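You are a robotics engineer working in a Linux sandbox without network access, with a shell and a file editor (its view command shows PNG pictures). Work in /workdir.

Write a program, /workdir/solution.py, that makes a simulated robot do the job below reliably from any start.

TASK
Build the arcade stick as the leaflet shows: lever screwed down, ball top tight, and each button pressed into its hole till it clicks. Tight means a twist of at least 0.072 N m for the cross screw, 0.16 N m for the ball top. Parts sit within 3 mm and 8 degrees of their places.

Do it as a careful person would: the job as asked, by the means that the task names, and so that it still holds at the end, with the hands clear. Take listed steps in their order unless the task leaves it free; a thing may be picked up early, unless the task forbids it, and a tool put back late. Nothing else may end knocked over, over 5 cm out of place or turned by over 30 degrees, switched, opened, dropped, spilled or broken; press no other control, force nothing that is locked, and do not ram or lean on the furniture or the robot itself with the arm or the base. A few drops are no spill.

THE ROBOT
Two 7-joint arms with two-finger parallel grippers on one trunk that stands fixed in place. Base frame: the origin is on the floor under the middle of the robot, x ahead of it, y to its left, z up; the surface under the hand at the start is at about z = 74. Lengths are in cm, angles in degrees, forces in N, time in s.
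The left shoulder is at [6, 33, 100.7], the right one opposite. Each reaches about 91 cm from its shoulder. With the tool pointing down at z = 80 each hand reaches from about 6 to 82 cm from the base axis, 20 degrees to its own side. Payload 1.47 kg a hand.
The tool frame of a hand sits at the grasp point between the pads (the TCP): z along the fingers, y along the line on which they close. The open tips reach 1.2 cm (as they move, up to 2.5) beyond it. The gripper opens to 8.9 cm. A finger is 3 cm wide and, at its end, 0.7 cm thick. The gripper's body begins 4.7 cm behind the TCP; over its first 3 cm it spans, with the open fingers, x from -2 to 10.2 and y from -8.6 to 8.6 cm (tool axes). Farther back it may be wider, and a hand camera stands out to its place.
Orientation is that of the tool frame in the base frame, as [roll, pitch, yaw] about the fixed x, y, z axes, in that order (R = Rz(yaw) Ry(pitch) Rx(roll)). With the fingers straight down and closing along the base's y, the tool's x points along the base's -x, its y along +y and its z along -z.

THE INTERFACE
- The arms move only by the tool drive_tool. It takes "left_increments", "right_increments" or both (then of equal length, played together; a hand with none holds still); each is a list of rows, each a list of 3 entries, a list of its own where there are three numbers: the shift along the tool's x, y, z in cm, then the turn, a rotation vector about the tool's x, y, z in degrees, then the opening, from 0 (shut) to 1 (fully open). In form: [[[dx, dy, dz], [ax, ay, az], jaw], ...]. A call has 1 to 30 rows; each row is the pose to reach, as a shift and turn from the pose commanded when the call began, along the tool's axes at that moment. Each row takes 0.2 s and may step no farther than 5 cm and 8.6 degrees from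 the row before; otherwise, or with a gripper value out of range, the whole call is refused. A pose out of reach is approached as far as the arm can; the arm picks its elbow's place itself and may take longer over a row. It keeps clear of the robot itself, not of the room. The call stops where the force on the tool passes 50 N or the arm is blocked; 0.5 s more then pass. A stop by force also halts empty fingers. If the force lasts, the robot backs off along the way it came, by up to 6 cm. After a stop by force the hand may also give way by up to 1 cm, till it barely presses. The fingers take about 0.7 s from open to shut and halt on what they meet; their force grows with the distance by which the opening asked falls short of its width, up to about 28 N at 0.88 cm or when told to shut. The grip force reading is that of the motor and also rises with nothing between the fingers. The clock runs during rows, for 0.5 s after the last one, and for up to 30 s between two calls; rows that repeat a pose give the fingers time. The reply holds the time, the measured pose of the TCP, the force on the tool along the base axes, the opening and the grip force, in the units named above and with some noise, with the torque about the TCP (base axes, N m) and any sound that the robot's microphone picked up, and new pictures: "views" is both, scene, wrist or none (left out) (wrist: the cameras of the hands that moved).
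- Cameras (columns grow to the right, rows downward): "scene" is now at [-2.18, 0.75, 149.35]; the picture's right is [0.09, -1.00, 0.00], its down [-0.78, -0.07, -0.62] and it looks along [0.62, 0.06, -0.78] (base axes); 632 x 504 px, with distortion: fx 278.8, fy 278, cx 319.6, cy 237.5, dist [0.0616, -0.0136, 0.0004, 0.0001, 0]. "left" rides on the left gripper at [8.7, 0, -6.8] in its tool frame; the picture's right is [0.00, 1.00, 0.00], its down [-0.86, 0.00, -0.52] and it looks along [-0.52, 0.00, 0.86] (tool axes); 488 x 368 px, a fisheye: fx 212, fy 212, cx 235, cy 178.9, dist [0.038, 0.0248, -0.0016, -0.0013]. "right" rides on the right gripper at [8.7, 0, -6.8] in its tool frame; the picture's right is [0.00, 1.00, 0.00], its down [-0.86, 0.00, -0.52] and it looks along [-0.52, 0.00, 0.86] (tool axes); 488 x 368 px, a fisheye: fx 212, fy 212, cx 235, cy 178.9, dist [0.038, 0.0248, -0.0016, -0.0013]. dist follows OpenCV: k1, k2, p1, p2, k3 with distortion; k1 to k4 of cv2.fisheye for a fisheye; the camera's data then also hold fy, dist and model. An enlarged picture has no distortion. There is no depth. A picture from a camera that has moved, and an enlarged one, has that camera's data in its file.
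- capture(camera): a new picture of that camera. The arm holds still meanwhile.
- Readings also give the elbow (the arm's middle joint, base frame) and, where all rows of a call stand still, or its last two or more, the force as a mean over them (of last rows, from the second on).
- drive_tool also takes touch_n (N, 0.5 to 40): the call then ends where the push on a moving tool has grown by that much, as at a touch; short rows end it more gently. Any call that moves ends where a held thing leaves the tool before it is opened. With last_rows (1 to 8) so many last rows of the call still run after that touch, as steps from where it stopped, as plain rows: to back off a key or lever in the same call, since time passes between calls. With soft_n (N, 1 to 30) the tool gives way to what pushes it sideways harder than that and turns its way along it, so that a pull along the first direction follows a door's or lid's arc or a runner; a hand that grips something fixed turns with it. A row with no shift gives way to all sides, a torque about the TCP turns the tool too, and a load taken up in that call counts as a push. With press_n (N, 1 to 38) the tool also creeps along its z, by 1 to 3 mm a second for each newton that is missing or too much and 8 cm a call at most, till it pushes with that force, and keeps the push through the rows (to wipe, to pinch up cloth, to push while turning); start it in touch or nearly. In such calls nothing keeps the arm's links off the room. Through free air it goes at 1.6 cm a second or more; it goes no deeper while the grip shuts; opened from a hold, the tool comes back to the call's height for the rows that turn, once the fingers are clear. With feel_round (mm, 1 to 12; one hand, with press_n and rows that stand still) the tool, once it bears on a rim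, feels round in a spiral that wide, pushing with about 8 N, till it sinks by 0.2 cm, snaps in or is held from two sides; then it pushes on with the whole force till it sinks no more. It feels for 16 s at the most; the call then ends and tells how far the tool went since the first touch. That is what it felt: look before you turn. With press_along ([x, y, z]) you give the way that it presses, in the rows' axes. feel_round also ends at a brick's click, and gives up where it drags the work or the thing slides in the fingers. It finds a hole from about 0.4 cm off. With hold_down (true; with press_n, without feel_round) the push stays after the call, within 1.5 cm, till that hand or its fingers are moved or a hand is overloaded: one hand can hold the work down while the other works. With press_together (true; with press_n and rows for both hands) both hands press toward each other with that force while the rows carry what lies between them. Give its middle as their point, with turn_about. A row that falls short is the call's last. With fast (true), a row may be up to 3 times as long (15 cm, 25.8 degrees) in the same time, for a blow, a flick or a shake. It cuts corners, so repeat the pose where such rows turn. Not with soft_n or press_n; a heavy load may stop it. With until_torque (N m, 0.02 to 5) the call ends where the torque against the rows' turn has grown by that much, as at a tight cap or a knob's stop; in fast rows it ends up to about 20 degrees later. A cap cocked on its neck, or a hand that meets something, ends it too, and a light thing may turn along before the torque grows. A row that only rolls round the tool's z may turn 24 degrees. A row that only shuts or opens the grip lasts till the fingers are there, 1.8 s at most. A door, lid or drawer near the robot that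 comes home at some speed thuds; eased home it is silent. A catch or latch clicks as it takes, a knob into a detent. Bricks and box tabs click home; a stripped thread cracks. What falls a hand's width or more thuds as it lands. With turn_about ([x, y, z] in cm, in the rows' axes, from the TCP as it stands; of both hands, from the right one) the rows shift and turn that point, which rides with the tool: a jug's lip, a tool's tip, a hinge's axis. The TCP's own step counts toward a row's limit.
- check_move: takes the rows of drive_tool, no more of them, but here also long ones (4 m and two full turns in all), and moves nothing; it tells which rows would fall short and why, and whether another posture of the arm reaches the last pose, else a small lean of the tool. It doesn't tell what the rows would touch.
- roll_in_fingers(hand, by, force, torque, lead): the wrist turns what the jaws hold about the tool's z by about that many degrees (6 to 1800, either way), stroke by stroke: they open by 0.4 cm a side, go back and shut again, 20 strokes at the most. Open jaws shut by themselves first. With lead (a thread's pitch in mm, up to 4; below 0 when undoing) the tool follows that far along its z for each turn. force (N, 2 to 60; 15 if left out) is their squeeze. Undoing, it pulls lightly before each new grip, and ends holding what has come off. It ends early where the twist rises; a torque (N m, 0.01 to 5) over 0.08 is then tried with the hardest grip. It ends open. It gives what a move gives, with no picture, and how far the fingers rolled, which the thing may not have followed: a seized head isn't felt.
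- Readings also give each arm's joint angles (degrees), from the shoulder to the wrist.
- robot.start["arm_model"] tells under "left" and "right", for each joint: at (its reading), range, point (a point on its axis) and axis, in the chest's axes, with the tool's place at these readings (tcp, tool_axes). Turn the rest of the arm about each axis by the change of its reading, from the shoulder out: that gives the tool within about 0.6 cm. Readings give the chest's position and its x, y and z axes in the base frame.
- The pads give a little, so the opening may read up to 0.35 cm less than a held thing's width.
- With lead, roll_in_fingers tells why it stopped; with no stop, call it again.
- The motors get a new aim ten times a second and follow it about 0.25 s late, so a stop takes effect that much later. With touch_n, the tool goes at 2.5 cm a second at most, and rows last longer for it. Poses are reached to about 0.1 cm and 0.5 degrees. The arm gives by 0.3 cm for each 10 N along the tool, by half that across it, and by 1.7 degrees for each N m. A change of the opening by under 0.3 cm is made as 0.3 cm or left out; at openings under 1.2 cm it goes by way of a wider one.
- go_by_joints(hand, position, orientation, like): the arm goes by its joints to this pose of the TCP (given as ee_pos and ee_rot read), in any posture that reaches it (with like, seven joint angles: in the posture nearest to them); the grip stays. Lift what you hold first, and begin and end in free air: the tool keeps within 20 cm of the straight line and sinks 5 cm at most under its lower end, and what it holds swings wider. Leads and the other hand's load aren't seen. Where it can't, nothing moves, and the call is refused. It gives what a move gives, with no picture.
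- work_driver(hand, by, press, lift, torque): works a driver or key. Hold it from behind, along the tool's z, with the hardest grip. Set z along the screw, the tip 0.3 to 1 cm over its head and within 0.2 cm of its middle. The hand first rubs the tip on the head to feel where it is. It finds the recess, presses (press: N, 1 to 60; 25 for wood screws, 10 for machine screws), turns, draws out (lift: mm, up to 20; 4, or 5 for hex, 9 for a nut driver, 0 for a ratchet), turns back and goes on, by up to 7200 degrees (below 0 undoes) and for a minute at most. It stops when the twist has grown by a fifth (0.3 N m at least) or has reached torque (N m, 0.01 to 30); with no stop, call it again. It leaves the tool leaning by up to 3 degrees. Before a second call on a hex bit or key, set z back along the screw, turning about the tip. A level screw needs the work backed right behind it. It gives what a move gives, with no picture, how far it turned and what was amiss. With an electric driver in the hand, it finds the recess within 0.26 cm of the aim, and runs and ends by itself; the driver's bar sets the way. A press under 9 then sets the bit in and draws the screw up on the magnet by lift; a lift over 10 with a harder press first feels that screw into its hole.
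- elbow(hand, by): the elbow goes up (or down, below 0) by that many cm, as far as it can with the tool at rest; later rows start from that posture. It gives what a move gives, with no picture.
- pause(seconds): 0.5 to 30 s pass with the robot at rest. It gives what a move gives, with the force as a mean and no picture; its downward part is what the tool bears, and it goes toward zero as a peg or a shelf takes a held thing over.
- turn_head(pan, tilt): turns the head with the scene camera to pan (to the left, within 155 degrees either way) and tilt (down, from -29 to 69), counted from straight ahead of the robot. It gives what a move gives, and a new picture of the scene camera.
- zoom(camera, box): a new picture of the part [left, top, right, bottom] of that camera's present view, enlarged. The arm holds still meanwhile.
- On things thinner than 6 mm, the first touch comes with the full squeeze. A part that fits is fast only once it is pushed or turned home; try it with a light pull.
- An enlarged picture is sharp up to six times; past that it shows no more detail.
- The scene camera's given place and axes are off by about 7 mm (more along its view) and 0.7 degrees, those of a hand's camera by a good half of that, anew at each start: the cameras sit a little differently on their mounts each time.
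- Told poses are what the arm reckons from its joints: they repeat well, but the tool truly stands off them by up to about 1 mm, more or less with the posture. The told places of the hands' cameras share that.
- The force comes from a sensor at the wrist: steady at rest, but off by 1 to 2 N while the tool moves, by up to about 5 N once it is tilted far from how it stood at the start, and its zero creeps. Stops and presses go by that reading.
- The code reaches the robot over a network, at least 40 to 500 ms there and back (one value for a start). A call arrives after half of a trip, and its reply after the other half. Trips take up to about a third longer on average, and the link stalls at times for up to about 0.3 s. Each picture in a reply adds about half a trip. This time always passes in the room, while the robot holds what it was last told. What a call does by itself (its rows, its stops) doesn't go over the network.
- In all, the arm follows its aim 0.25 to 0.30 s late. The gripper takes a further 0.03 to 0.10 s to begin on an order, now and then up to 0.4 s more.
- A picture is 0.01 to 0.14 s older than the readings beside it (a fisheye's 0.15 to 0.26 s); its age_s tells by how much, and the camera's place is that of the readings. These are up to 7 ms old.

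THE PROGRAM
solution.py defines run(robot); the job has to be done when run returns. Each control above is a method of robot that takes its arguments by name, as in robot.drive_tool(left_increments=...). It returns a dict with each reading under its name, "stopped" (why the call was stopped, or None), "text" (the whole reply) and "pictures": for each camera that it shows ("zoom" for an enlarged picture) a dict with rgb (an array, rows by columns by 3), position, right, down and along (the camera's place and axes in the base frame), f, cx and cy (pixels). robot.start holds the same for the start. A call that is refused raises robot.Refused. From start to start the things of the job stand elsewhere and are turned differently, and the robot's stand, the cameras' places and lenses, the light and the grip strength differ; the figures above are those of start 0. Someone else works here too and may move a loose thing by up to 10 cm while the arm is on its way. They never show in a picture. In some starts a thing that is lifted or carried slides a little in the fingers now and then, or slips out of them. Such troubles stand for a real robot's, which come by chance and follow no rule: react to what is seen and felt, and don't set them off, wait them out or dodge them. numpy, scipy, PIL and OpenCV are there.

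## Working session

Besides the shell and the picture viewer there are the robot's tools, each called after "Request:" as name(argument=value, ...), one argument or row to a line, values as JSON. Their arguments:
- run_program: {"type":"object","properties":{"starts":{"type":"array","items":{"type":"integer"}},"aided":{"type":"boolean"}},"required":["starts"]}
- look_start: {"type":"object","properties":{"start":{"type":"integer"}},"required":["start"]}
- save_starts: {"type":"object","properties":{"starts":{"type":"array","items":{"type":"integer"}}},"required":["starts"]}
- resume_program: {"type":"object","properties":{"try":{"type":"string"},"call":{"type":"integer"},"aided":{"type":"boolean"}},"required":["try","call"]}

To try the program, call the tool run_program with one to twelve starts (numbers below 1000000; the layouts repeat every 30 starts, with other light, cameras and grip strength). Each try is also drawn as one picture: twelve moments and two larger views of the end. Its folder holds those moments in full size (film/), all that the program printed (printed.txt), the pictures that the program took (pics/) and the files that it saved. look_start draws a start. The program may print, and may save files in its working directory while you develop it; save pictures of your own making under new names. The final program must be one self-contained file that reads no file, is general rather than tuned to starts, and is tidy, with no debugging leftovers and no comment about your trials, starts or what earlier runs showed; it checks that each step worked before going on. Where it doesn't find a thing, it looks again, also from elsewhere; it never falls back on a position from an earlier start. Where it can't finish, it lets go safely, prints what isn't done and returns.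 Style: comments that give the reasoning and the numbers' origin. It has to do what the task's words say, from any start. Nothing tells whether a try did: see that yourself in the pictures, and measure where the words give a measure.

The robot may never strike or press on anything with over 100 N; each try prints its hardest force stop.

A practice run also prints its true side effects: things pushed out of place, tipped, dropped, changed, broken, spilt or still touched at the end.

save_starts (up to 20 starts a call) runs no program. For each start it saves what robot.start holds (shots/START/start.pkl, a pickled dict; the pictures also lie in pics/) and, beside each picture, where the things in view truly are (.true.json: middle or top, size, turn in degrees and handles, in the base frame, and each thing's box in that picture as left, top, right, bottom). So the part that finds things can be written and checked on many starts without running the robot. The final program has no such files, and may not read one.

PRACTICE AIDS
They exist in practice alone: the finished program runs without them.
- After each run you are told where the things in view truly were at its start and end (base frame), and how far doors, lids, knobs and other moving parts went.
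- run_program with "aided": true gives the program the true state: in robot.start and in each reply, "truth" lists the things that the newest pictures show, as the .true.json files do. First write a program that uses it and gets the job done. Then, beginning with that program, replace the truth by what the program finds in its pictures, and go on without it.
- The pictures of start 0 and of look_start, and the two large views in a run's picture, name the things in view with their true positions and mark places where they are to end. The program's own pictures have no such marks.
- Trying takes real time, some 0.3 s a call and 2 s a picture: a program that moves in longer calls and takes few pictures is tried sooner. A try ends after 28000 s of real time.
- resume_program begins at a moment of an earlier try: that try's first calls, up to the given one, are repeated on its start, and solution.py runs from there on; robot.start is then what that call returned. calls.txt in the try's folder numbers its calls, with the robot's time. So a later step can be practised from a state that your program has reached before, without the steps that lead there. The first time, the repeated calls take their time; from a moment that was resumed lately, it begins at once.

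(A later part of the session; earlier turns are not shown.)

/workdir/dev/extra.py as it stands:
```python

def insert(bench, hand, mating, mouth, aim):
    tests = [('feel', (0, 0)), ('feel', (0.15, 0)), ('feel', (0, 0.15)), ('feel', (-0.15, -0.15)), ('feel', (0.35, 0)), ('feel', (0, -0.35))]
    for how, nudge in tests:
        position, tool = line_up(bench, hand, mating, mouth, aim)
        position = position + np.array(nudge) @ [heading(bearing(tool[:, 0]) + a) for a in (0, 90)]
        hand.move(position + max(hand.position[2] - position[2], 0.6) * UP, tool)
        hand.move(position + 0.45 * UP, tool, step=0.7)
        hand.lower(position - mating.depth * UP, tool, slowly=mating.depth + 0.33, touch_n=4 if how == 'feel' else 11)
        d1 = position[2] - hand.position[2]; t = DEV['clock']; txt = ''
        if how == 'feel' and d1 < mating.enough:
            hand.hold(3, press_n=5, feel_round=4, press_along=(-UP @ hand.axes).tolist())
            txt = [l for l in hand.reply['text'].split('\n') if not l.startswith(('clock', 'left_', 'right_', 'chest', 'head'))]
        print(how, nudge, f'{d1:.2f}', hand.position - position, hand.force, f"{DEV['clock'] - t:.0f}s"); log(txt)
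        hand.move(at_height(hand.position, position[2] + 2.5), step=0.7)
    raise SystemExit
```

```bash
cd /workdir/dev; rm extra.py; cat p2_view.py; cat ed.py; grep -n "clearances\|may_sink" *.py | grep -v '^p1'
```

```text
# ---------------------------------------------------------------- pictures

class View:
    """An enlarged picture (these have no distortion), with its camera's true place.

    `error` is how the camera sits on its mount: a turn and a shift along the camera's told axes.
    """

    def __init__(self, picture, error):
        self.rgb = picture['rgb'].astype(np.float32)
        self.told_eye = np.array(picture['position'], float)
        told = np.array([picture['right'], picture['down'], picture['along']], float).T
        self.told_axes = Rotation.from_matrix(told).as_matrix()
        self.f, self.centre = picture['f'], np.array([picture['cx'], picture['cy']])
        self.floor = 0.0        # what lies under this height is inside something, and can't be seen
        self.correct(error)

    def correct(self, error):
        self.axes = self.told_axes @ turn(error[:3])
        self.eye = self.told_eye + self.told_axes @ error[3:]

    def project(self, points):
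        local = (points - self.eye) @ self.axes
        return self.centre + self.f * local[..., :2] / np.maximum(local[..., 2:], 1e-3)

    def rays(self, pixels):
        flat = (np.asarray(pixels, float) - self.centre) / self.f
        return unit(np.concatenate([flat, np.ones_like(flat[..., :1])], -1) @ self.axes.T)

    def on_plane(self, pixels, z):
        rays = self.rays(pixels)
        return self.eye + rays * (z - self.eye[2]) / np.minimum(rays[..., 2:], -1e-3)

    def scale(self, point):
        """Pixels per cm at a point."""
        return self.f / ((point - self.eye) @ self.axes[:, 2])

    def shows(self, pixels, border=2):
        size = np.array(self.rgb.shape[1::-1])
        return ((pixels >= border) & (pixels <= size - 1 - border)).all(-1)

    def colours(self, pixels, image=None):
        """The picture's values at these pixels (an array of any shape), interpolated."""
        image = self.rgb if image is None else image
        grid = pixels.astype(np.float32).reshape(-1, *pixels.shape[-2:])
        values = cv2.remap(image, grid[..., 0], grid[..., 1], cv2.INTER_LINEAR, borderMode=cv2.BORDER_REPLICATE)
        return values.reshape(*pixels.shape[:-1], *image.shape[2:])


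class Camera:
    """Takes enlarged pictures of places in the room."""

    def __init__(self, robot, name, hand=None):
        self.robot, self.name, self.hand = robot, name, hand
        self.error = np.zeros(6)
        self.lens = robot.start['pictures'][name]
        self.place = self.lens['position'], np.array([self.lens[k] for k in ('right', 'down', 'along')]).T
        if hand:
            self.mount = hand.to_tool(self.place[0]), hand.axes.T @ self.place[1]

    def eyes(self, positions, axes):
        """Where a hand's camera is at these poses of the tool."""
        return positions + axes @ self.mount[0]

    def pixels(self, points):
        """Where points lie in the whole, distorted picture."""
        eye, axes = (self.hand.to_base(self.mount[0]), self.hand.axes @ self.mount[1]) if self.hand else self.place
        x, y, z = ((points - eye - axes @ self.error[3:]) @ axes @ turn(self.error[:3])).T
        k, off_axis = self.lens['dist'], np.hypot(x, y) + 1e-9
        if self.lens['model'] == 'fisheye':
            angle = np.arctan2(off_axis, z)
            radius = angle * (1 + sum(k[i] * angle ** (2 * i + 2) for i in range(4)))
        else:
            radius = off_axis / z
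            radius = radius * (1 + k[0] * radius ** 2 + k[1] * radius ** 4)
        return np.c_[self.lens['cx'] + self.lens['f'] * radius * x / off_axis,
                     self.lens['cy'] + self.lens['fy'] * radius * y / off_axis]

    def look(self, point, radius):
        """A picture that takes in `radius` round a point."""
        if self.hand:
            # Hand pictures are up to 0.26 s old, so the arm has to have been still for that long.
            self.hand.read(self.robot.pause(seconds=0.5))
        middle, *rim = self.pixels(np.vstack([point, point + radius * np.eye(3)]))
        size = np.array(self.lens['rgb'].shape[1::-1])
        half = np.clip(np.linalg.norm(rim - middle, axis=1).max(), 28, 130 if self.hand else 200)    # 28: enlarged six times
        middle = np.clip(middle, half, size - half)
        reply = self.robot.zoom(camera=self.name, box=np.r_[middle - half, middle + half].tolist())
        view = View(reply['pictures']['zoom'], self.error)
        view.tool = self.hand and (self.hand.position, self.hand.axes, self.hand.width)
        view.load = self.hand.held.spheres() if self.hand and self.hand.held else NOTHING
        return view


# ---------------------------------------------------------------- fitting outlines to pictures

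def circle(centre, radius, axes=np.eye(3), count=36):
    """Points of a circle about the z of `axes`, each with its tangent: an array (count, 2, 3)."""
    angles = (np.arange(count) + 0.5) * 2 * np.pi / count
    out = np.c_[np.cos(angles), np.sin(angles)] @ axes[:, :2].T
    return np.stack([centre + radius * out, np.cross(axes[:, 2], out)], 1)


def segment(start, end, count):
    """Points of a straight edge with their tangents, keeping off the corners."""
    share = np.linspace(0.1, 0.9, count)[:, None]
    return np.stack([start + share * (end - start), np.tile(unit(end - start), (count, 1))], 1)


def rectangle(centre, length, width, axes, count):
    corners = centre + (np.array([(1, -1), (1, 1), (-1, 1), (-1, -1), (1, -1)]) * [length / 2, width / 2]) @ axes[:, :2].T
    return np.vstack([segment(a, b, count) for a, b in zip(corners[:-1], corners[1:])])


def edge_normals(view, outline):
    """Pixels of an outline, and the normals that point out of it (seen from above, if it is level)."""
    pixels = view.project(outline[:, 0])
    along = unit(view.project(outline[:, 0] + 0.01 * outline[:, 1]) - pixels)
    return pixels, np.c_[-along[:, 1], along[:, 0]]


def find_edges(view, outline, reach, rising=0):
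    """For each point of an outline, the picture's best edge within `reach` pixels across it.

    `rising` is 1 where the picture must get lighter along the normal, -1 darker, 0 if either may be.
    Returns the edges' pixels, the normals, and the edges' strengths (grey levels per pixel).
    """
    pixels, normals = edge_normals(view, outline)
    reach = int(math.ceil(reach))
    across = np.arange(-reach - 4, reach + 5)
    spots = pixels[:, None] + across[:, None] * normals[:, None]
    along = normals[:, None, ::-1] * [1.5, -1.5]
    profile = np.mean([view.colours(spots + k * along) for k in (-1, 0, 1)], 0)
    slope = ndimage.gaussian_filter1d(profile, 1.2, axis=1, order=1, mode='nearest')
    rising = np.broadcast_to(rising, len(outline))[:, None]
    strength = np.where(rising == 0, np.sqrt((slope ** 2).mean(2)), rising * slope.mean(2))
    peak = (strength >= np.roll(strength, 1, 1)) & (strength > np.roll(strength, -1, 1)) & (np.abs(across) <= reach)
    # The root keeps a strong edge nearby from outbidding a fair one in the right place.
    merit = np.where(peak, np.sqrt(np.maximum(strength, 0)) * np.exp(-(across / (reach + 1.0)) ** 2), 0)
    best, rows = np.clip(merit.argmax(1), 1, len(across) - 2), np.arange(len(outline))
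    before, at, after = (strength[rows, best + k] for k in (-1, 0, 1))
    offset = across[best] + np.clip((after - before) / (4 * at - 2 * before - 2 * after + 1e-6), -1, 1)
    found = pixels + offset[:, None] * normals
    return found, normals, np.where((merit.max(1) > 0) & view.shows(found, 4), at, 0)


EDGE_FLOOR = 1.2    # grey levels per pixel; the grain of the pictures stays under this


def fit(views, shape, guess, spread, reaches):
    """Moves a shape's parameters till its outline lies on the edges in the views.

    shape(parameters, view) gives the outline; with details=True also which of its points can be seen
    and how the picture changes across them. `spread` is how far each parameter may lie from the
    guess, `reaches` how far (in cm) edges are sought in each round. Returns the parameters and the
    share of the visible outline that lies within a pixel and a half of an edge.
    """
    guess, spread = np.array(guess, float), np.array(spread, float)
    now = guess.copy()
    for reach in (*reaches, None):
        targets, visible = [], 0
        for view in views:
            outline, seen, rising = shape(now, view, details=True)
            seen = seen & view.shows(view.project(outline[:, 0]), 5)
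            pixels = 2 if reach is None else max(2.5, reach * view.scale(outline[:, 0].mean(0)))
            found, normals, strength = find_edges(view, outline, pixels, rising)
            keep = seen & (strength > EDGE_FLOOR)
            visible += seen.sum()
            targets.append((view, keep, found[keep], normals[keep], np.minimum(1, strength[keep] / 4),
                            np.full(keep.sum(), max(0.7, pixels / 4))))

        def misses(parameters):
            return np.concatenate([((view.project(shape(parameters, view)[keep, 0]) - found) * normals).sum(1)
                                   for view, keep, found, normals, _, _ in targets])

        if reach is None:
            return now, float((np.abs(misses(now)) < 1.5).sum() / max(visible, 1))
        trust, usual = (np.concatenate([target[k] for target in targets]) for k in (4, 5))
        miss = misses(now)
        slopes = np.array([(misses(now + step) - miss) / 1e-3 for step in np.diag(spread * 1e-3)]).T
        change = np.zeros(len(now))
        for _ in range(6):
            # Neighbouring points share their errors, so four of them count as one.
            weight = trust / usual ** 2 / (1 + ((miss + slopes @ change) / usual) ** 2) / 4
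            change = -np.linalg.solve((slopes.T * weight) @ slopes + np.eye(len(now)),
                                      (slopes.T * weight) @ miss + (now - guess) / spread)
        now = now + change * spread


def meets_box(starts, rays, low, high):
    """Which rays, from their starts on, pass through an axis-aligned box."""
    ends = (np.array([low, high], float)[:, None] - starts) / np.where(np.abs(rays) < 1e-9, 1e-9, rays)
    return np.maximum(ends.min(0).max(1), 0) < ends.max(0).min(1)


def meets_cylinder(starts, rays, bottom, top, radius):
    """Which rays, from their starts on, pass through a cylinder about z."""
    ends = (np.array([[bottom], [top]]) - starts[:, 2]) / np.where(np.abs(rays[:, 2]) < 1e-9, 1e-9, rays[:, 2])
    speed = (rays[:, :2] ** 2).sum(1) + 1e-12
    nearest = -(starts[:, :2] * rays[:, :2]).sum(1) / speed
    inside = nearest ** 2 - ((starts[:, :2] ** 2).sum(1) - radius ** 2) / speed
    half = np.sqrt(np.maximum(inside, 0))
    return (inside > 0) & (np.maximum(np.maximum(ends.min(0), nearest - half), 0) < np.minimum(ends.max(0), nearest + half))


def behind_hand(view, points):
    """Which points the camera's own fingers and gripper hide, or what they hold."""
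    if not view.tool:
        return np.zeros(len(points), bool)
    position, axes, width = view.tool
    starts, rays = (points - position) @ axes, (view.eye - points) @ axes
    pad, tip = width / 2, tip_reach(width)
    hidden = meets_box(starts, rays, (-2.3, -5.3, -20), (2.3, 5.3, -4.5))
    for side in ([1, 1, 1], [1, -1, 1]):
        for low, high in (((-1.6, pad - 0.03, tip - 4.6), (1.6, pad + 0.8, tip + 0.1)),           # pad
                          ((-0.9, pad, tip - 5.5), (0.9, pad + 1.35, tip - 0.75)),                # rib
                          ((-1.8, pad - 0.25, tip - 10), (1.8, pad + 4.5, tip - 4.4))):           # knuckles
            hidden |= meets_box(starts * side, rays * side, low, high)
    for *centre, radius in view.load:
        hidden |= np.linalg.norm(np.cross(centre - starts, unit(rays)), axis=1) < 0.85 * radius
    return hidden


class Solid:
    """A part made of cylinders about its z (bottom, top, radius) and boxes (low, high corner).

    Its outline consists of the cylinders' sides, any `lines`, sharp `rims` (height, radius) and `rounds`:
    rims (height, radius) that are rounded off by a third number, which is below 0 for a lower edge.
    """

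    def __init__(self, cylinders=(), rims=(), boxes=(), lines=np.zeros((0, 2, 3)), rising=0, rounds=()):
        self.cylinders, self.boxes, self.rising, self.rounds = cylinders, boxes, rising, rounds
        self.lines = np.vstack([lines] + [circle(z * UP, r, count=int(np.clip(30 * r, 20, 40))) for z, r in rims])

    def outline(self, origin, axes, view, details=False):
        eye = (view.eye - origin) @ axes
        lines, blunt = [self.lines], [np.zeros(len(self.lines), bool)]
        for z, radius, corner in self.rounds:
            # A round edge shows only where the line of sight grazes it.
            rim = circle((z - corner) * UP, radius - abs(corner), count=40)
            out, sight = np.cross(rim[:, 1], UP), eye - rim[:, 0]
            slope = np.arctan(-(out * sight).sum(1) / sight[:, 2])[:, None]
            rim[:, 0] += abs(corner) * (np.cos(slope) * out + np.sin(slope) * UP)
            lines.append(rim)
            blunt.append(slope[:, 0] * np.sign(corner) < -0.1)
        for bottom, top, radius in self.cylinders:
            aside = math.degrees(math.acos(min(1, radius / (math.hypot(eye[0], eye[1]) + 1e-9))))
            for side in (-aside, aside):
                foot = radius * heading(bearing(eye) + side)
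                lines.append(segment(foot + bottom * UP, foot + top * UP, int(np.clip(5 * (top - bottom) / radius, 2, 12))))
                blunt.append(np.zeros(len(lines[-1]), bool))
        local = np.vstack(lines)
        outline = local @ axes.T
        outline[:, 0] += origin
        if not details:
            return outline
        starts, slack = local[:, 0], 0.015      # so that no face hides its own edges
        hidden = np.concatenate(blunt) | behind_hand(view, outline[:, 0]) | (outline[:, 0, 2] < view.floor)
        for bottom, top, radius in self.cylinders:
            hidden |= meets_cylinder(starts, eye - starts, bottom + slack, top - slack, radius - slack)
        for low, high in self.boxes:
            hidden |= meets_box(starts, eye - starts, np.add(low, slack), np.subtract(high, slack))
        return outline, ~hidden, self.rising


EDGE_WAYS = 12


def edge_maps(rgb, blur):
    """For each of twelve directions, how clearly the picture has an edge across it (0 to 1)."""
    # Logarithms make an edge count as much in the shade as in the light.
    smooth = cv2.GaussianBlur(np.log(rgb + 25), (0, 0), blur)
    dx, dy = (cv2.Sobel(smooth, cv2.CV_32F, *order, ksize=3) * (blur + 1) / 8 for order in ((1, 0), (0, 1)))
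    xx, xy, yy = (dx * dx).mean(2), (dx * dy).mean(2), (dy * dy).mean(2)
    slopes = [np.sqrt(np.maximum(c * c * xx + 2 * c * s * xy + s * s * yy, 0))
              for c, s, _ in (heading(180 * k / EDGE_WAYS).tolist() for k in range(EDGE_WAYS))]
    # The slope along the edge counts against it, so that mere clutter scores low.
    return np.array([np.maximum(slope - 1.5 * along, 0) / (slope + 0.03)
                     for slope, along in zip(slopes, np.roll(slopes, EDGE_WAYS // 2, 0))])


def trials(view, solid, poses, span, grain, directions=LEVEL):
    """Tries a solid in each pose (origin, axes), shifted by up to `span` along two directions.

    Yields (score, origin, axes) for each pose's best shift. `grain` is the shifts' step in cm.
    """
    scale = view.scale(poses[0][0])
    maps = np.pad(edge_maps(view.rgb, max(1.0, 0.8 * grain * scale)), ((0, 0), (1, 1), (1, 1)))
    steps = np.arange(-round(span / grain), round(span / grain) + 1) * grain
    shifts = np.stack(np.meshgrid(steps, steps), -1).reshape(-1, 2)
    for origin, axes in poses:
        outline, seen, _ = solid.outline(origin, axes, view, details=True)
        if seen.sum() < 12:
            yield 0.0, origin, axes
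            continue
        pixels, normals = edge_normals(view, outline[seen])
        way = np.round(np.arctan2(normals[:, 1], normals[:, 0]) * EDGE_WAYS / np.pi).astype(int) % EDGE_WAYS
        moves = np.array([(view.project(outline[seen, 0] + 0.1 * d) - pixels) / 0.1 for d in directions])
        spots = (pixels + np.tensordot(shifts, moves, 1) + 1.5).astype(np.int32)
        scores = maps[way, spots[..., 1].clip(0, maps.shape[1] - 1), spots[..., 0].clip(0, maps.shape[2] - 1)].mean(1)
        yield float(scores.max()), origin + shifts[scores.argmax()] @ directions, axes


def search(*arguments):
    """The best of the trials."""
    return max(trials(*arguments), key=lambda item: item[0])


def settle(views, solid, origin, axes, shifts, turns, reaches, pivot=np.zeros(3)):
    """Fits a solid's pose. It may move by about each of `shifts`, and turn round its point `pivot` by each of `turns`.

    Returns the origin, the axes and the share of the outline that was found.
    """
    shifts, turns = np.reshape(shifts, (-1, 3)), np.reshape(turns, (-1, 3))

    def pose(amounts):
        turned = turn(amounts[len(shifts):] @ turns) @ axes
        return origin + amounts[:len(shifts)] @ shifts + (axes - turned) @ pivot, turned

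    count = len(shifts) + len(turns)
    amounts, share = fit(views, lambda amounts, view, details=False: solid.outline(*pose(amounts), view, details),
                         np.zeros(count), np.ones(count), reaches)
    return (*pose(amounts), share)
def sub(f,a,b,n=1):
    s=open(f).read(); assert s.count(a)>=1,(f,a); open(f,'w').write(s.replace(a,b) if n==0 else s.replace(a,b,n))
def between(f,a,b,new):
    s=open(f).read(); i=s.index(a); j=s.index(b,i) if b else len(s); open(f,'w').write(s[:i]+new+s[j:])
fake.py:28:            low=min(low,(round(float(np.minimum(*h.clearances(j,width,load))[0]),1),k))
```

```bash
cd /workdir/dev; cat p4_find.py
```

```text
# ---------------------------------------------------------------- finding things on the table

class Kind:
    """How one kind of thing looks from above, and what room it takes.

    As it is first found, its frame lies at height `z`. `flat` is its clearest outline, which lies
    in one level plane; `probe` are points in that plane that have its `colour`. It looks the same
    again when turned by `period` degrees (0 for a round thing). Upright it fills `prisms` (x, y, top,
    length, width, radius); carried or tipped over it lies within `spheres` (x, y, z, radius). A loose
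    part can lie in each of `rests`, given as {tilt: height of its frame}; the first is how it is needed.
    """

    def __init__(self, solid, z, flat, probe, colour, period, prisms, spheres=NOTHING, rests=()):
        self.solid, self.z, self.flat, self.probe = solid, z, flat, probe[:, 0]
        self.colour, self.period, self.prisms, self.spheres = np.array(colour), period, prisms, np.array(spheres)
        self.size, self.rests = np.linalg.norm(flat[:, 0, :2], axis=1).max(), dict(rests)
        self.middle = flat[0, 0, 2] * UP
        self.centre = self.spheres[:, :3].mean(0) if len(spheres) else self.middle

    def nearest_rest(self, axes):
        return min(self.rests, key=lambda tilt: abs(tilt - tilt_of(axes)), default=0)

    def resting(self, floor, yaw, tilt):
        """Its pose when it lies on the point `floor`."""
        axes = tipped(yaw, tilt)
        return floor + self.rests[tilt] * UP - axes @ self.centre * [1, 1, 0], axes

    def blocks(self, origin, axes):
        if axes[2, 2] < 0.9:
            centres = origin + self.spheres[:, :3] @ axes.T
            return [Block(centre, centre[2] + radius, radius=radius) for centre, radius in zip(centres, self.spheres[:, 3])]
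        return [Block(origin + axes @ [x, y, 0], origin[2] + top, length, width, bearing(axes[:, 0]), radius)
                for x, y, top, length, width, radius in self.prisms]


def ring(z, radius, count=24):
    return circle(z * UP, radius, count=count)


def button_kind(name, colour):
    hole = BUTTON_HOLES[name][1]
    flat = np.vstack([ring(3.0, hole + 0.145), ring(3.0, hole - 0.25)])
    return Kind(button_solid(hole), TABLE, flat, ring(3.0, 0.6, 8), colour, 0,
                [(0, 0, BUTTON_HEIGHT, 0, 0, hole + FLANGE_BEYOND)], [(0, 0, z, hole + 0.2) for z in (1.0, 2.2)],
                {0: 0, 85: hole - 0.05, 180: BUTTON_HEIGHT})


def wooden_kind(length, width, top, colour, extras):
    flat = rectangle(top * UP, length, width, np.eye(3), 16)
    probe = rectangle(top * UP, length - 1.5, width - 1.2, np.eye(3), 4)
    return Kind(Solid(lines=flat), TABLE, flat, probe, colour, 180, [(0, 0, top, length, width, 0)] + extras)


# Colours are logarithms of ratios to the table's: brightness, red over green, blue over green.
BUTTON_COLOURS = dict(white=(0.45, 0.02, -0.02), grey=(-0.1, 0, 0), red=(-0.45, 1.05, 0.02),
                      yellow=(0, 0.16, -1.1), green=(-0.3, -0.6, -0.5), blue=(-0.25, -0.4, 0.5),
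                      orange=(-0.15, 0.55, -0.72), pink=(0.24, 0.42, 0.17))
BLOCK_HEIGHT, RACK_HEIGHT, RACK_PEGS = 7.0, 1.6, (-6, -1.4)
SCREWS = ('first screw', 'second screw')
KINDS = {
    'case': Kind(case_solid(), CASE_TOP, case_solid().lines[::2], circle(SQUARE_HOLE, 4.5, count=8), (0.38, 0.04, -0.2),
                 360, [(0, 0, 0, CASE_LENGTH, CASE_WIDTH, 0)]),
    'driver': Kind(driver_solid(DRIVER_TOP, DRIVER_CROSS, DRIVER_SIDES, DRIVER_CHIN), DRIVER_TIP,
                   np.vstack([DRIVER_TOP, DRIVER_CROSS]), ring(21.8, 1.3, 8), (-0.42, -0.63, -0.43), 90,
                   [(0, 0, DRIVER_LENGTH, DRIVER_SIDE, DRIVER_SIDE, 0), (0, 0, 11, 1.2, 6.8, 0)],
                   [(0, 0, z, 0.6) for z in (0.5, 2, 3.5, 5, 6.5)] + [(0, 0, 8.5, 1.6), (0, 0, 11.5, 3.5), (0, 0, 15, 3)]),
    'block': wooden_kind(10.5, 7, BLOCK_HEIGHT, (-0.16, 0.18, -0.35), []),
    'rack': wooden_kind(16, 5, RACK_HEIGHT, (-0.05, 0.15, -0.22), [(x, 0, 3.3, 0, 0, 0.5) for x in RACK_PEGS]),
    'washer': Kind(WASHER, WASHER_TOP, ring(0, WASHER_RADIUS), ring(0, 1.2, 8), (-0.75, 0, 0), 0,
                   [(0, 0, 0, 0, 0, WASHER_RADIUS)], [(*point, 0.6) for point in ring(-0.1, 1.35, 8)[:, 0]], {0: 0.2}),
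    'lever': Kind(LEVER, TABLE, np.vstack([PLATE_OUTLINE, ring(PLATE_TOP, 0.9, 16)]), ring(PLATE_TOP, 0.7, 8),
                  (-0.65, 0, 0), 180, [(0, 0, PLATE_TOP, PLATE_WIDTH, PLATE_LENGTH, 0), (0, 0, LEVER_HEIGHT, 0, 0, 0.5)],
                  [(0, 0, 1.7, 2.5), (0, 0, 6.4, 1.1)] + [(x, y, 3.1, 1.4) for x in (-1.2, 1.2) for y in (-3.4, 3.4)],
                  {0: 0}),
    **{name: button_kind(name, colour) for name, colour in BUTTON_COLOURS.items()},
    'ball': Kind(Ball, TABLE + 1.66, ring(0, BALL_RADIUS + 0.05), ring(0, 1.1, 8), (-0.62, 1.2, 0.04), 0,
                 [(0, 0, BALL_RADIUS, 0, 0, BALL_RADIUS)], [(0, 0, 0, BALL_RADIUS)], dict.fromkeys(range(0, 181, 5), 1.66)),
    **{name: Kind(SCREW, TABLE + 0.45, ring(-0.48, 1.0), ring(0, 0.1), (0, 0, 0), 360,
                  [(0, 0, 0.45, 0, 0, HEAD_RADIUS)], [(0, 0, 0.1, 0.55), (0, 0, -0.9, 0.55)], {80: 0.45, 180: 0.42})
       for name in SCREWS}}


def tints(view):
    """Each pixel's colour against the table's, which fills most of any wide view."""
    logs = np.log(view.rgb + 10)
    red, green, blue = np.moveaxis(logs - np.median(logs[::8, ::8], (0, 1)), 2, 0)
    return np.dstack([(red + green + blue) / 3, red - green, blue - green]).astype(np.float32)


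def likeness(tint, colour):
    """How well tints match a colour, from 0 to 1. Gloss takes up to two fifths off a colour's strength."""
    spread = np.r_[0.18, 0.1, 0.1] + 0.25 * np.abs([min(colour[0], 0), colour[1], colour[2]])
    return np.exp(-0.5 * (((tint - colour) / spread) ** 2).sum(-1)).astype(np.float32)


def uncovered(view, blocks, margin):
    """A picture that is 1 where none of these blocks, grown by `margin`, is in the way, else 0."""
    free = np.ones(view.rgb.shape[:2], np.float32)
    for block in blocks:
        out = circle(np.zeros(3), 1.0, count=16)[:, 0, :2]
        rim = block.centre[:2] + (np.sign(out) * block.half + out * (block.radius + margin)) @ block.axes.T
        corners = np.vstack([np.c_[rim, np.full(len(rim), z)] for z in (TABLE, block.top + margin)])
        if ((corners - view.eye) @ view.axes[:, 2]).min() > 1:
            cv2.fillConvexPoly(free, cv2.convexHull(view.project(corners).astype(np.int32)), 0)
    return free


# The part of the table that the arms can work on.
WORK_LOW, WORK_HIGH = np.array([24.0, -68.0]), np.array([98.0, 68.0])


def level_grid(view, z, grain, low, high):
    """Points of a level plane, between `low` and `high`, as far as the view may show them."""
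    rows, columns = view.rgb.shape[:2]
    corners = view.on_plane([(0, 0), (columns, 0), (0, rows), (columns, rows)], z)[:, :2]
    low, high = np.maximum(low, corners.min(0)), np.minimum(high, corners.max(0))
    x, y = np.meshgrid(*(np.arange(a, b, grain) for a, b in zip(low, high)), indexing='ij')
    return np.dstack([x, y, np.full_like(x, z)])


def sweep(view, kind, others, low, high):
    """Slides and turns a kind's flat outline over a view. Returns the three best poses, as (origin, axes)."""
    grain = 0.15 if kind.size < 3 else 0.3
    points = level_grid(view, kind.z + kind.flat[0, 0, 2], grain, low - kind.size, high + kind.size)
    if min(points.shape[:2]) < 8:
        return []
    pixels = view.project(points)
    free = view.colours(pixels, uncovered(view, others, 0)) * view.shows(pixels)
    border = math.ceil(kind.size / grain) + 1
    edges = np.pad(edge_maps(view.colours(pixels), 1.0) * free, ((0, 0), (border, border), (border, border)))
    alike = np.pad(likeness(view.colours(pixels, tints(view)), kind.colour) * free, border)
    rows, columns = free.shape

    def mean_at(images, offsets):
        starts = np.round(offsets[:, :2] / grain).astype(int) + border
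        return sum(image[r:r + rows, c:c + columns] for image, (r, c) in zip(images, starts)) / len(starts)

    yaws = np.arange(0, max(kind.period, 1), 2 * math.degrees(grain / kind.size))
    best, best_yaw = np.zeros(free.shape), np.zeros(free.shape)
    for yaw in yaws:
        axes = turn(yaw * UP)
        flat = kind.flat @ axes.T
        ways = np.round(np.arctan2(-flat[:, 1, 1], flat[:, 1, 0]) * EDGE_WAYS / np.pi).astype(int) % EDGE_WAYS
        score = mean_at([edges[way] for way in ways], flat[:, 0]) * np.sqrt(mean_at([alike] * len(kind.probe), kind.probe @ axes.T))
        best_yaw[score > best] = yaw
        best = np.maximum(best, score)
    best *= ((points[..., :2] >= low) & (points[..., :2] <= high)).all(-1)
    poses = []
    while len(poses) < 3 and best.max() > 0.08:
        peak = np.unravel_index(best.argmax(), best.shape)
        poses.append((at_height(points[peak], kind.z), turn(best_yaw[peak] * UP)))
        best[np.linalg.norm(points - points[peak], axis=2) < 2.5] = 0
    return poses


def sightings(views, kind, others, low=WORK_LOW, high=WORK_HIGH):
    """Where the views may show a thing of this kind: (score, origin, axes), best first."""
    found = []
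    for view in views:
        tint = tints(view)
        for origin, axes in sweep(view, kind, others, low, high):
            turns = (-4, -2, -1, 0, 1, 2, 4) if kind.period else (0,)
            score, origin, axes = search(view, kind.solid, [(origin, turn(a * UP) @ axes) for a in turns], 0.6, 0.1)
            origin, axes, share = settle([view], kind.solid, origin, axes, 0.2 * LEVEL, [UP] if kind.period else [], (0.15,))
            colours = view.colours(view.project(origin + kind.probe @ axes.T)[None], tint)
            found.append((score * share * math.sqrt(likeness(colours, kind.colour).mean()), origin, axes))
    return sorted(found, key=lambda item: -item[0])


# The leaflet is an A3 sheet that leans back by 27 degrees. Its frame lies in the middle of its lower edge.
LEAFLET_AXES = turn([63, 0, 0])
LEAFLET = Solid(lines=rectangle(14.85 * LEAFLET_AXES[:, 1], 42, 29.7, LEAFLET_AXES, 24), rising=-1)


def leaflet_blocks(origin, axes):
    """Steps that enclose the sheet and the stand behind it, with 1 cm to spare for the error of its pose."""
    steps = np.linspace(0, 29.7, 9)[:, None] * LEAFLET_AXES[:, 1]
    return [Block(origin + axes[:, 1] * (front[1] + 20) / 2, TABLE + top[2], 42, 20 - front[1], bearing(axes[:, 0]), 1.0)
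            for front, top in zip(steps[:-1], steps[1:])]


def find_leaflet(overview, views):
    """The leaflet's pose: roughly from the head camera, which sees all of it, then from the hands' views."""
    poses = [(np.array([x, y, TABLE]), turn(yaw * UP))
             for x in range(72, 100, 8) for y in range(-40, 41, 8) for yaw in range(-120, -59, 3)]
    _, origin, axes = search(overview, LEAFLET, poses, 4, 0.4)
    origin, axes, _ = settle([overview], LEAFLET, origin, axes, LEVEL, [2 * UP], (0.8, 0.4))
    poses = [(origin, turn(a * UP) @ axes) for a in (-1, 0, 1)]
    _, place, turned = max((search(view, LEAFLET, poses, 3, 0.15) for view in views), key=lambda item: item[0])
    # The hands see its lower edge only, which tells how far off it stands but not how far to the side.
    return settle(views, LEAFLET, origin + (place - origin) @ axes[:, 1] * axes[:, 1], turned,
                  2 * LEVEL, [2 * UP], (2.5, 1.0, 0.5))[:2]


def specks(views, kind, blocks, floor, near):
    """Places where a thing of this kind, however it lies, may stand out from a bare level surface.

    The clearest come first, and among them those close to any of the places `near`.
    """
    found, size = [], 1.0 if kind.solid is SCREW else 2.5
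    for view in views:
        points = level_grid(view, floor + 0.35 * size, 0.1 * size, WORK_LOW, WORK_HIGH)
        if min(points.shape[:2]) < 30:
            continue
        pixels = view.project(points)
        tint = view.colours(pixels, tints(view))
        free = view.colours(pixels, uncovered(view, blocks, 0.45)) * view.shows(pixels, 6)
        # A median over three times the size keeps shadows and edges, and wipes the thing out.
        plain = (cv2.medianBlur(np.clip(128 + 100 * tint, 0, 255).astype(np.uint8), 31).astype(np.float32) - 128) / 100
        odd = np.abs(tint - plain)[..., 0] if kind.solid is SCREW else np.linalg.norm(tint - plain, axis=2)
        alike = 1 if kind.solid is SCREW else likeness(tint, kind.colour)      # a screw only mirrors other things
        strength = cv2.GaussianBlur(odd * alike * free, (0, 0), 3.5)
        bare = (odd * alike < 0.1) & ((np.abs(tint) < [0.5, 0.08, 0.08]).all(2) | (floor > TABLE))
        round_about = np.round(circle(np.zeros(3), 16, count=16)[:, 0, :2]).astype(int)
        for peak in np.argwhere((strength == ndimage.maximum_filter(strength, 15)) & (strength > 0.03)):
            rows, columns = np.clip(peak + round_about, 0, np.array(free.shape) - 1).T
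            line = strength[rows, columns].reshape(2, -1).min(0).max()     # an edge goes on to both sides
            merit, place = (strength[tuple(peak)] - line) * bare[rows, columns].mean() ** (2 / size), points[tuple(peak)]
            if merit > 0.06 / size and not behind_hand(view, place + ring(0, size, 8)[:, 0]).any():
                found.append((merit / (10 + min((level_gap(place, other) for other in near), default=0)), place))
    return [place for _, place in sorted(found, key=lambda item: -item[0])]


def screw_matches(view, poses):
    """For each pose of a screw, how well its silhouette matches a close view, and its origin where that is best.

    A screw mirrors the table, so its edges are faint; but it is full of fine detail, and the table has none.
    """
    place = poses[0][0]
    scale, light = view.scale(place), np.log(view.rgb.mean(2) + 25)
    fine, coarse = (cv2.GaussianBlur(light, (0, 0), size * scale) for size in (0.02, 0.06))
    detail = cv2.GaussianBlur(np.abs(fine - coarse), (0, 0), 0.05 * scale)
    shrink = 25 / scale         # 25 pixels to the cm are enough
    busy = cv2.resize(detail / (detail + 0.012), None, fx=shrink, fy=shrink, interpolation=cv2.INTER_AREA)
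    rims = [np.vstack([ring(z, radius + 0.08, 16)[:, 0] for z in (bottom - 0.08, top + 0.08)])
            for bottom, top, radius in SCREW.cylinders]
    for origin, axes in poses:
        middle = origin + axes @ KINDS[SCREWS[0]].centre
        pattern = np.zeros((71, 71), np.float32)
        for rim in rims:
            pixels = 35 + shrink * (view.project(origin + rim @ axes.T) - view.project(middle))
            cv2.fillConvexPoly(pattern, cv2.convexHull(np.round(pixels).astype(np.int32)), 1)
        scores = cv2.matchTemplate(cv2.copyMakeBorder(busy, *[15] * 4, cv2.BORDER_REPLICATE),
                                   cv2.GaussianBlur(pattern, (0, 0), 1), cv2.TM_CCOEFF_NORMED)
        _, score, _, corner = cv2.minMaxLoc(scores)
        yield score, origin + view.on_plane((np.add(corner, 35 - 15) + 0.5) / shrink - 0.5, middle[2]) - middle, axes


def driver_by_cross(view, origin, axes, across):
    """The origin of a held driver that may have slid: where the arms of its cross are lighter than the gaps."""
    star = np.array([(0.55 if angle % 90 else 0.4) * heading(angle) + DRIVER_LENGTH * UP for angle in range(0, 360, 45)])
    places = origin + np.array([aside * across + up * UP for aside in (-0.08, 0, 0.08) for up in np.arange(-2.5, 1.5, 0.03)])
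    red = view.colours(view.project(places[:, None] + star @ axes.T))[..., 0]
    return places[(red[:, ::2].min(1) - red[:, 1::2].max(1)).argmax()]


def ball_axes(looks):
    """How the ball lies, from views of it with its middle in each. If no hole shows, that must be underneath."""
    axes = np.array([tipped(yaw, tilt) for tilt in range(30, 180, 3)
                     for yaw in np.arange(0, 360, 3 / math.sin(math.radians(tilt)))])
    inside, around = (np.einsum('nab,kb->nka', axes, ring(-BALL_FLAT, radius, 8)[:, 0]) for radius in (0.17, 0.55))
    darkness, weights = [], []
    for view, middle in looks:
        dark, light = (np.log(view.colours(view.project(middle + points))[..., 0] + 10) for points in (inside, around))
        darkness.append(np.percentile(light, 25, axis=1) - dark.mean(1))
        # A view counts by how squarely it would face the hole.
        weights.append(np.clip((unit(middle + inside[:, 0] - view.eye) * axes[:, :, 2]).sum(1) - 0.2, 0, 0.5))
    score = (np.array(darkness) * weights).sum(0) / (np.sum(weights, 0) + 0.05)
    return axes[score.argmax()] if score.max() > 0.22 else np.eye(3)      # the hole gives 0.4 or more, gloss under 0.1
```

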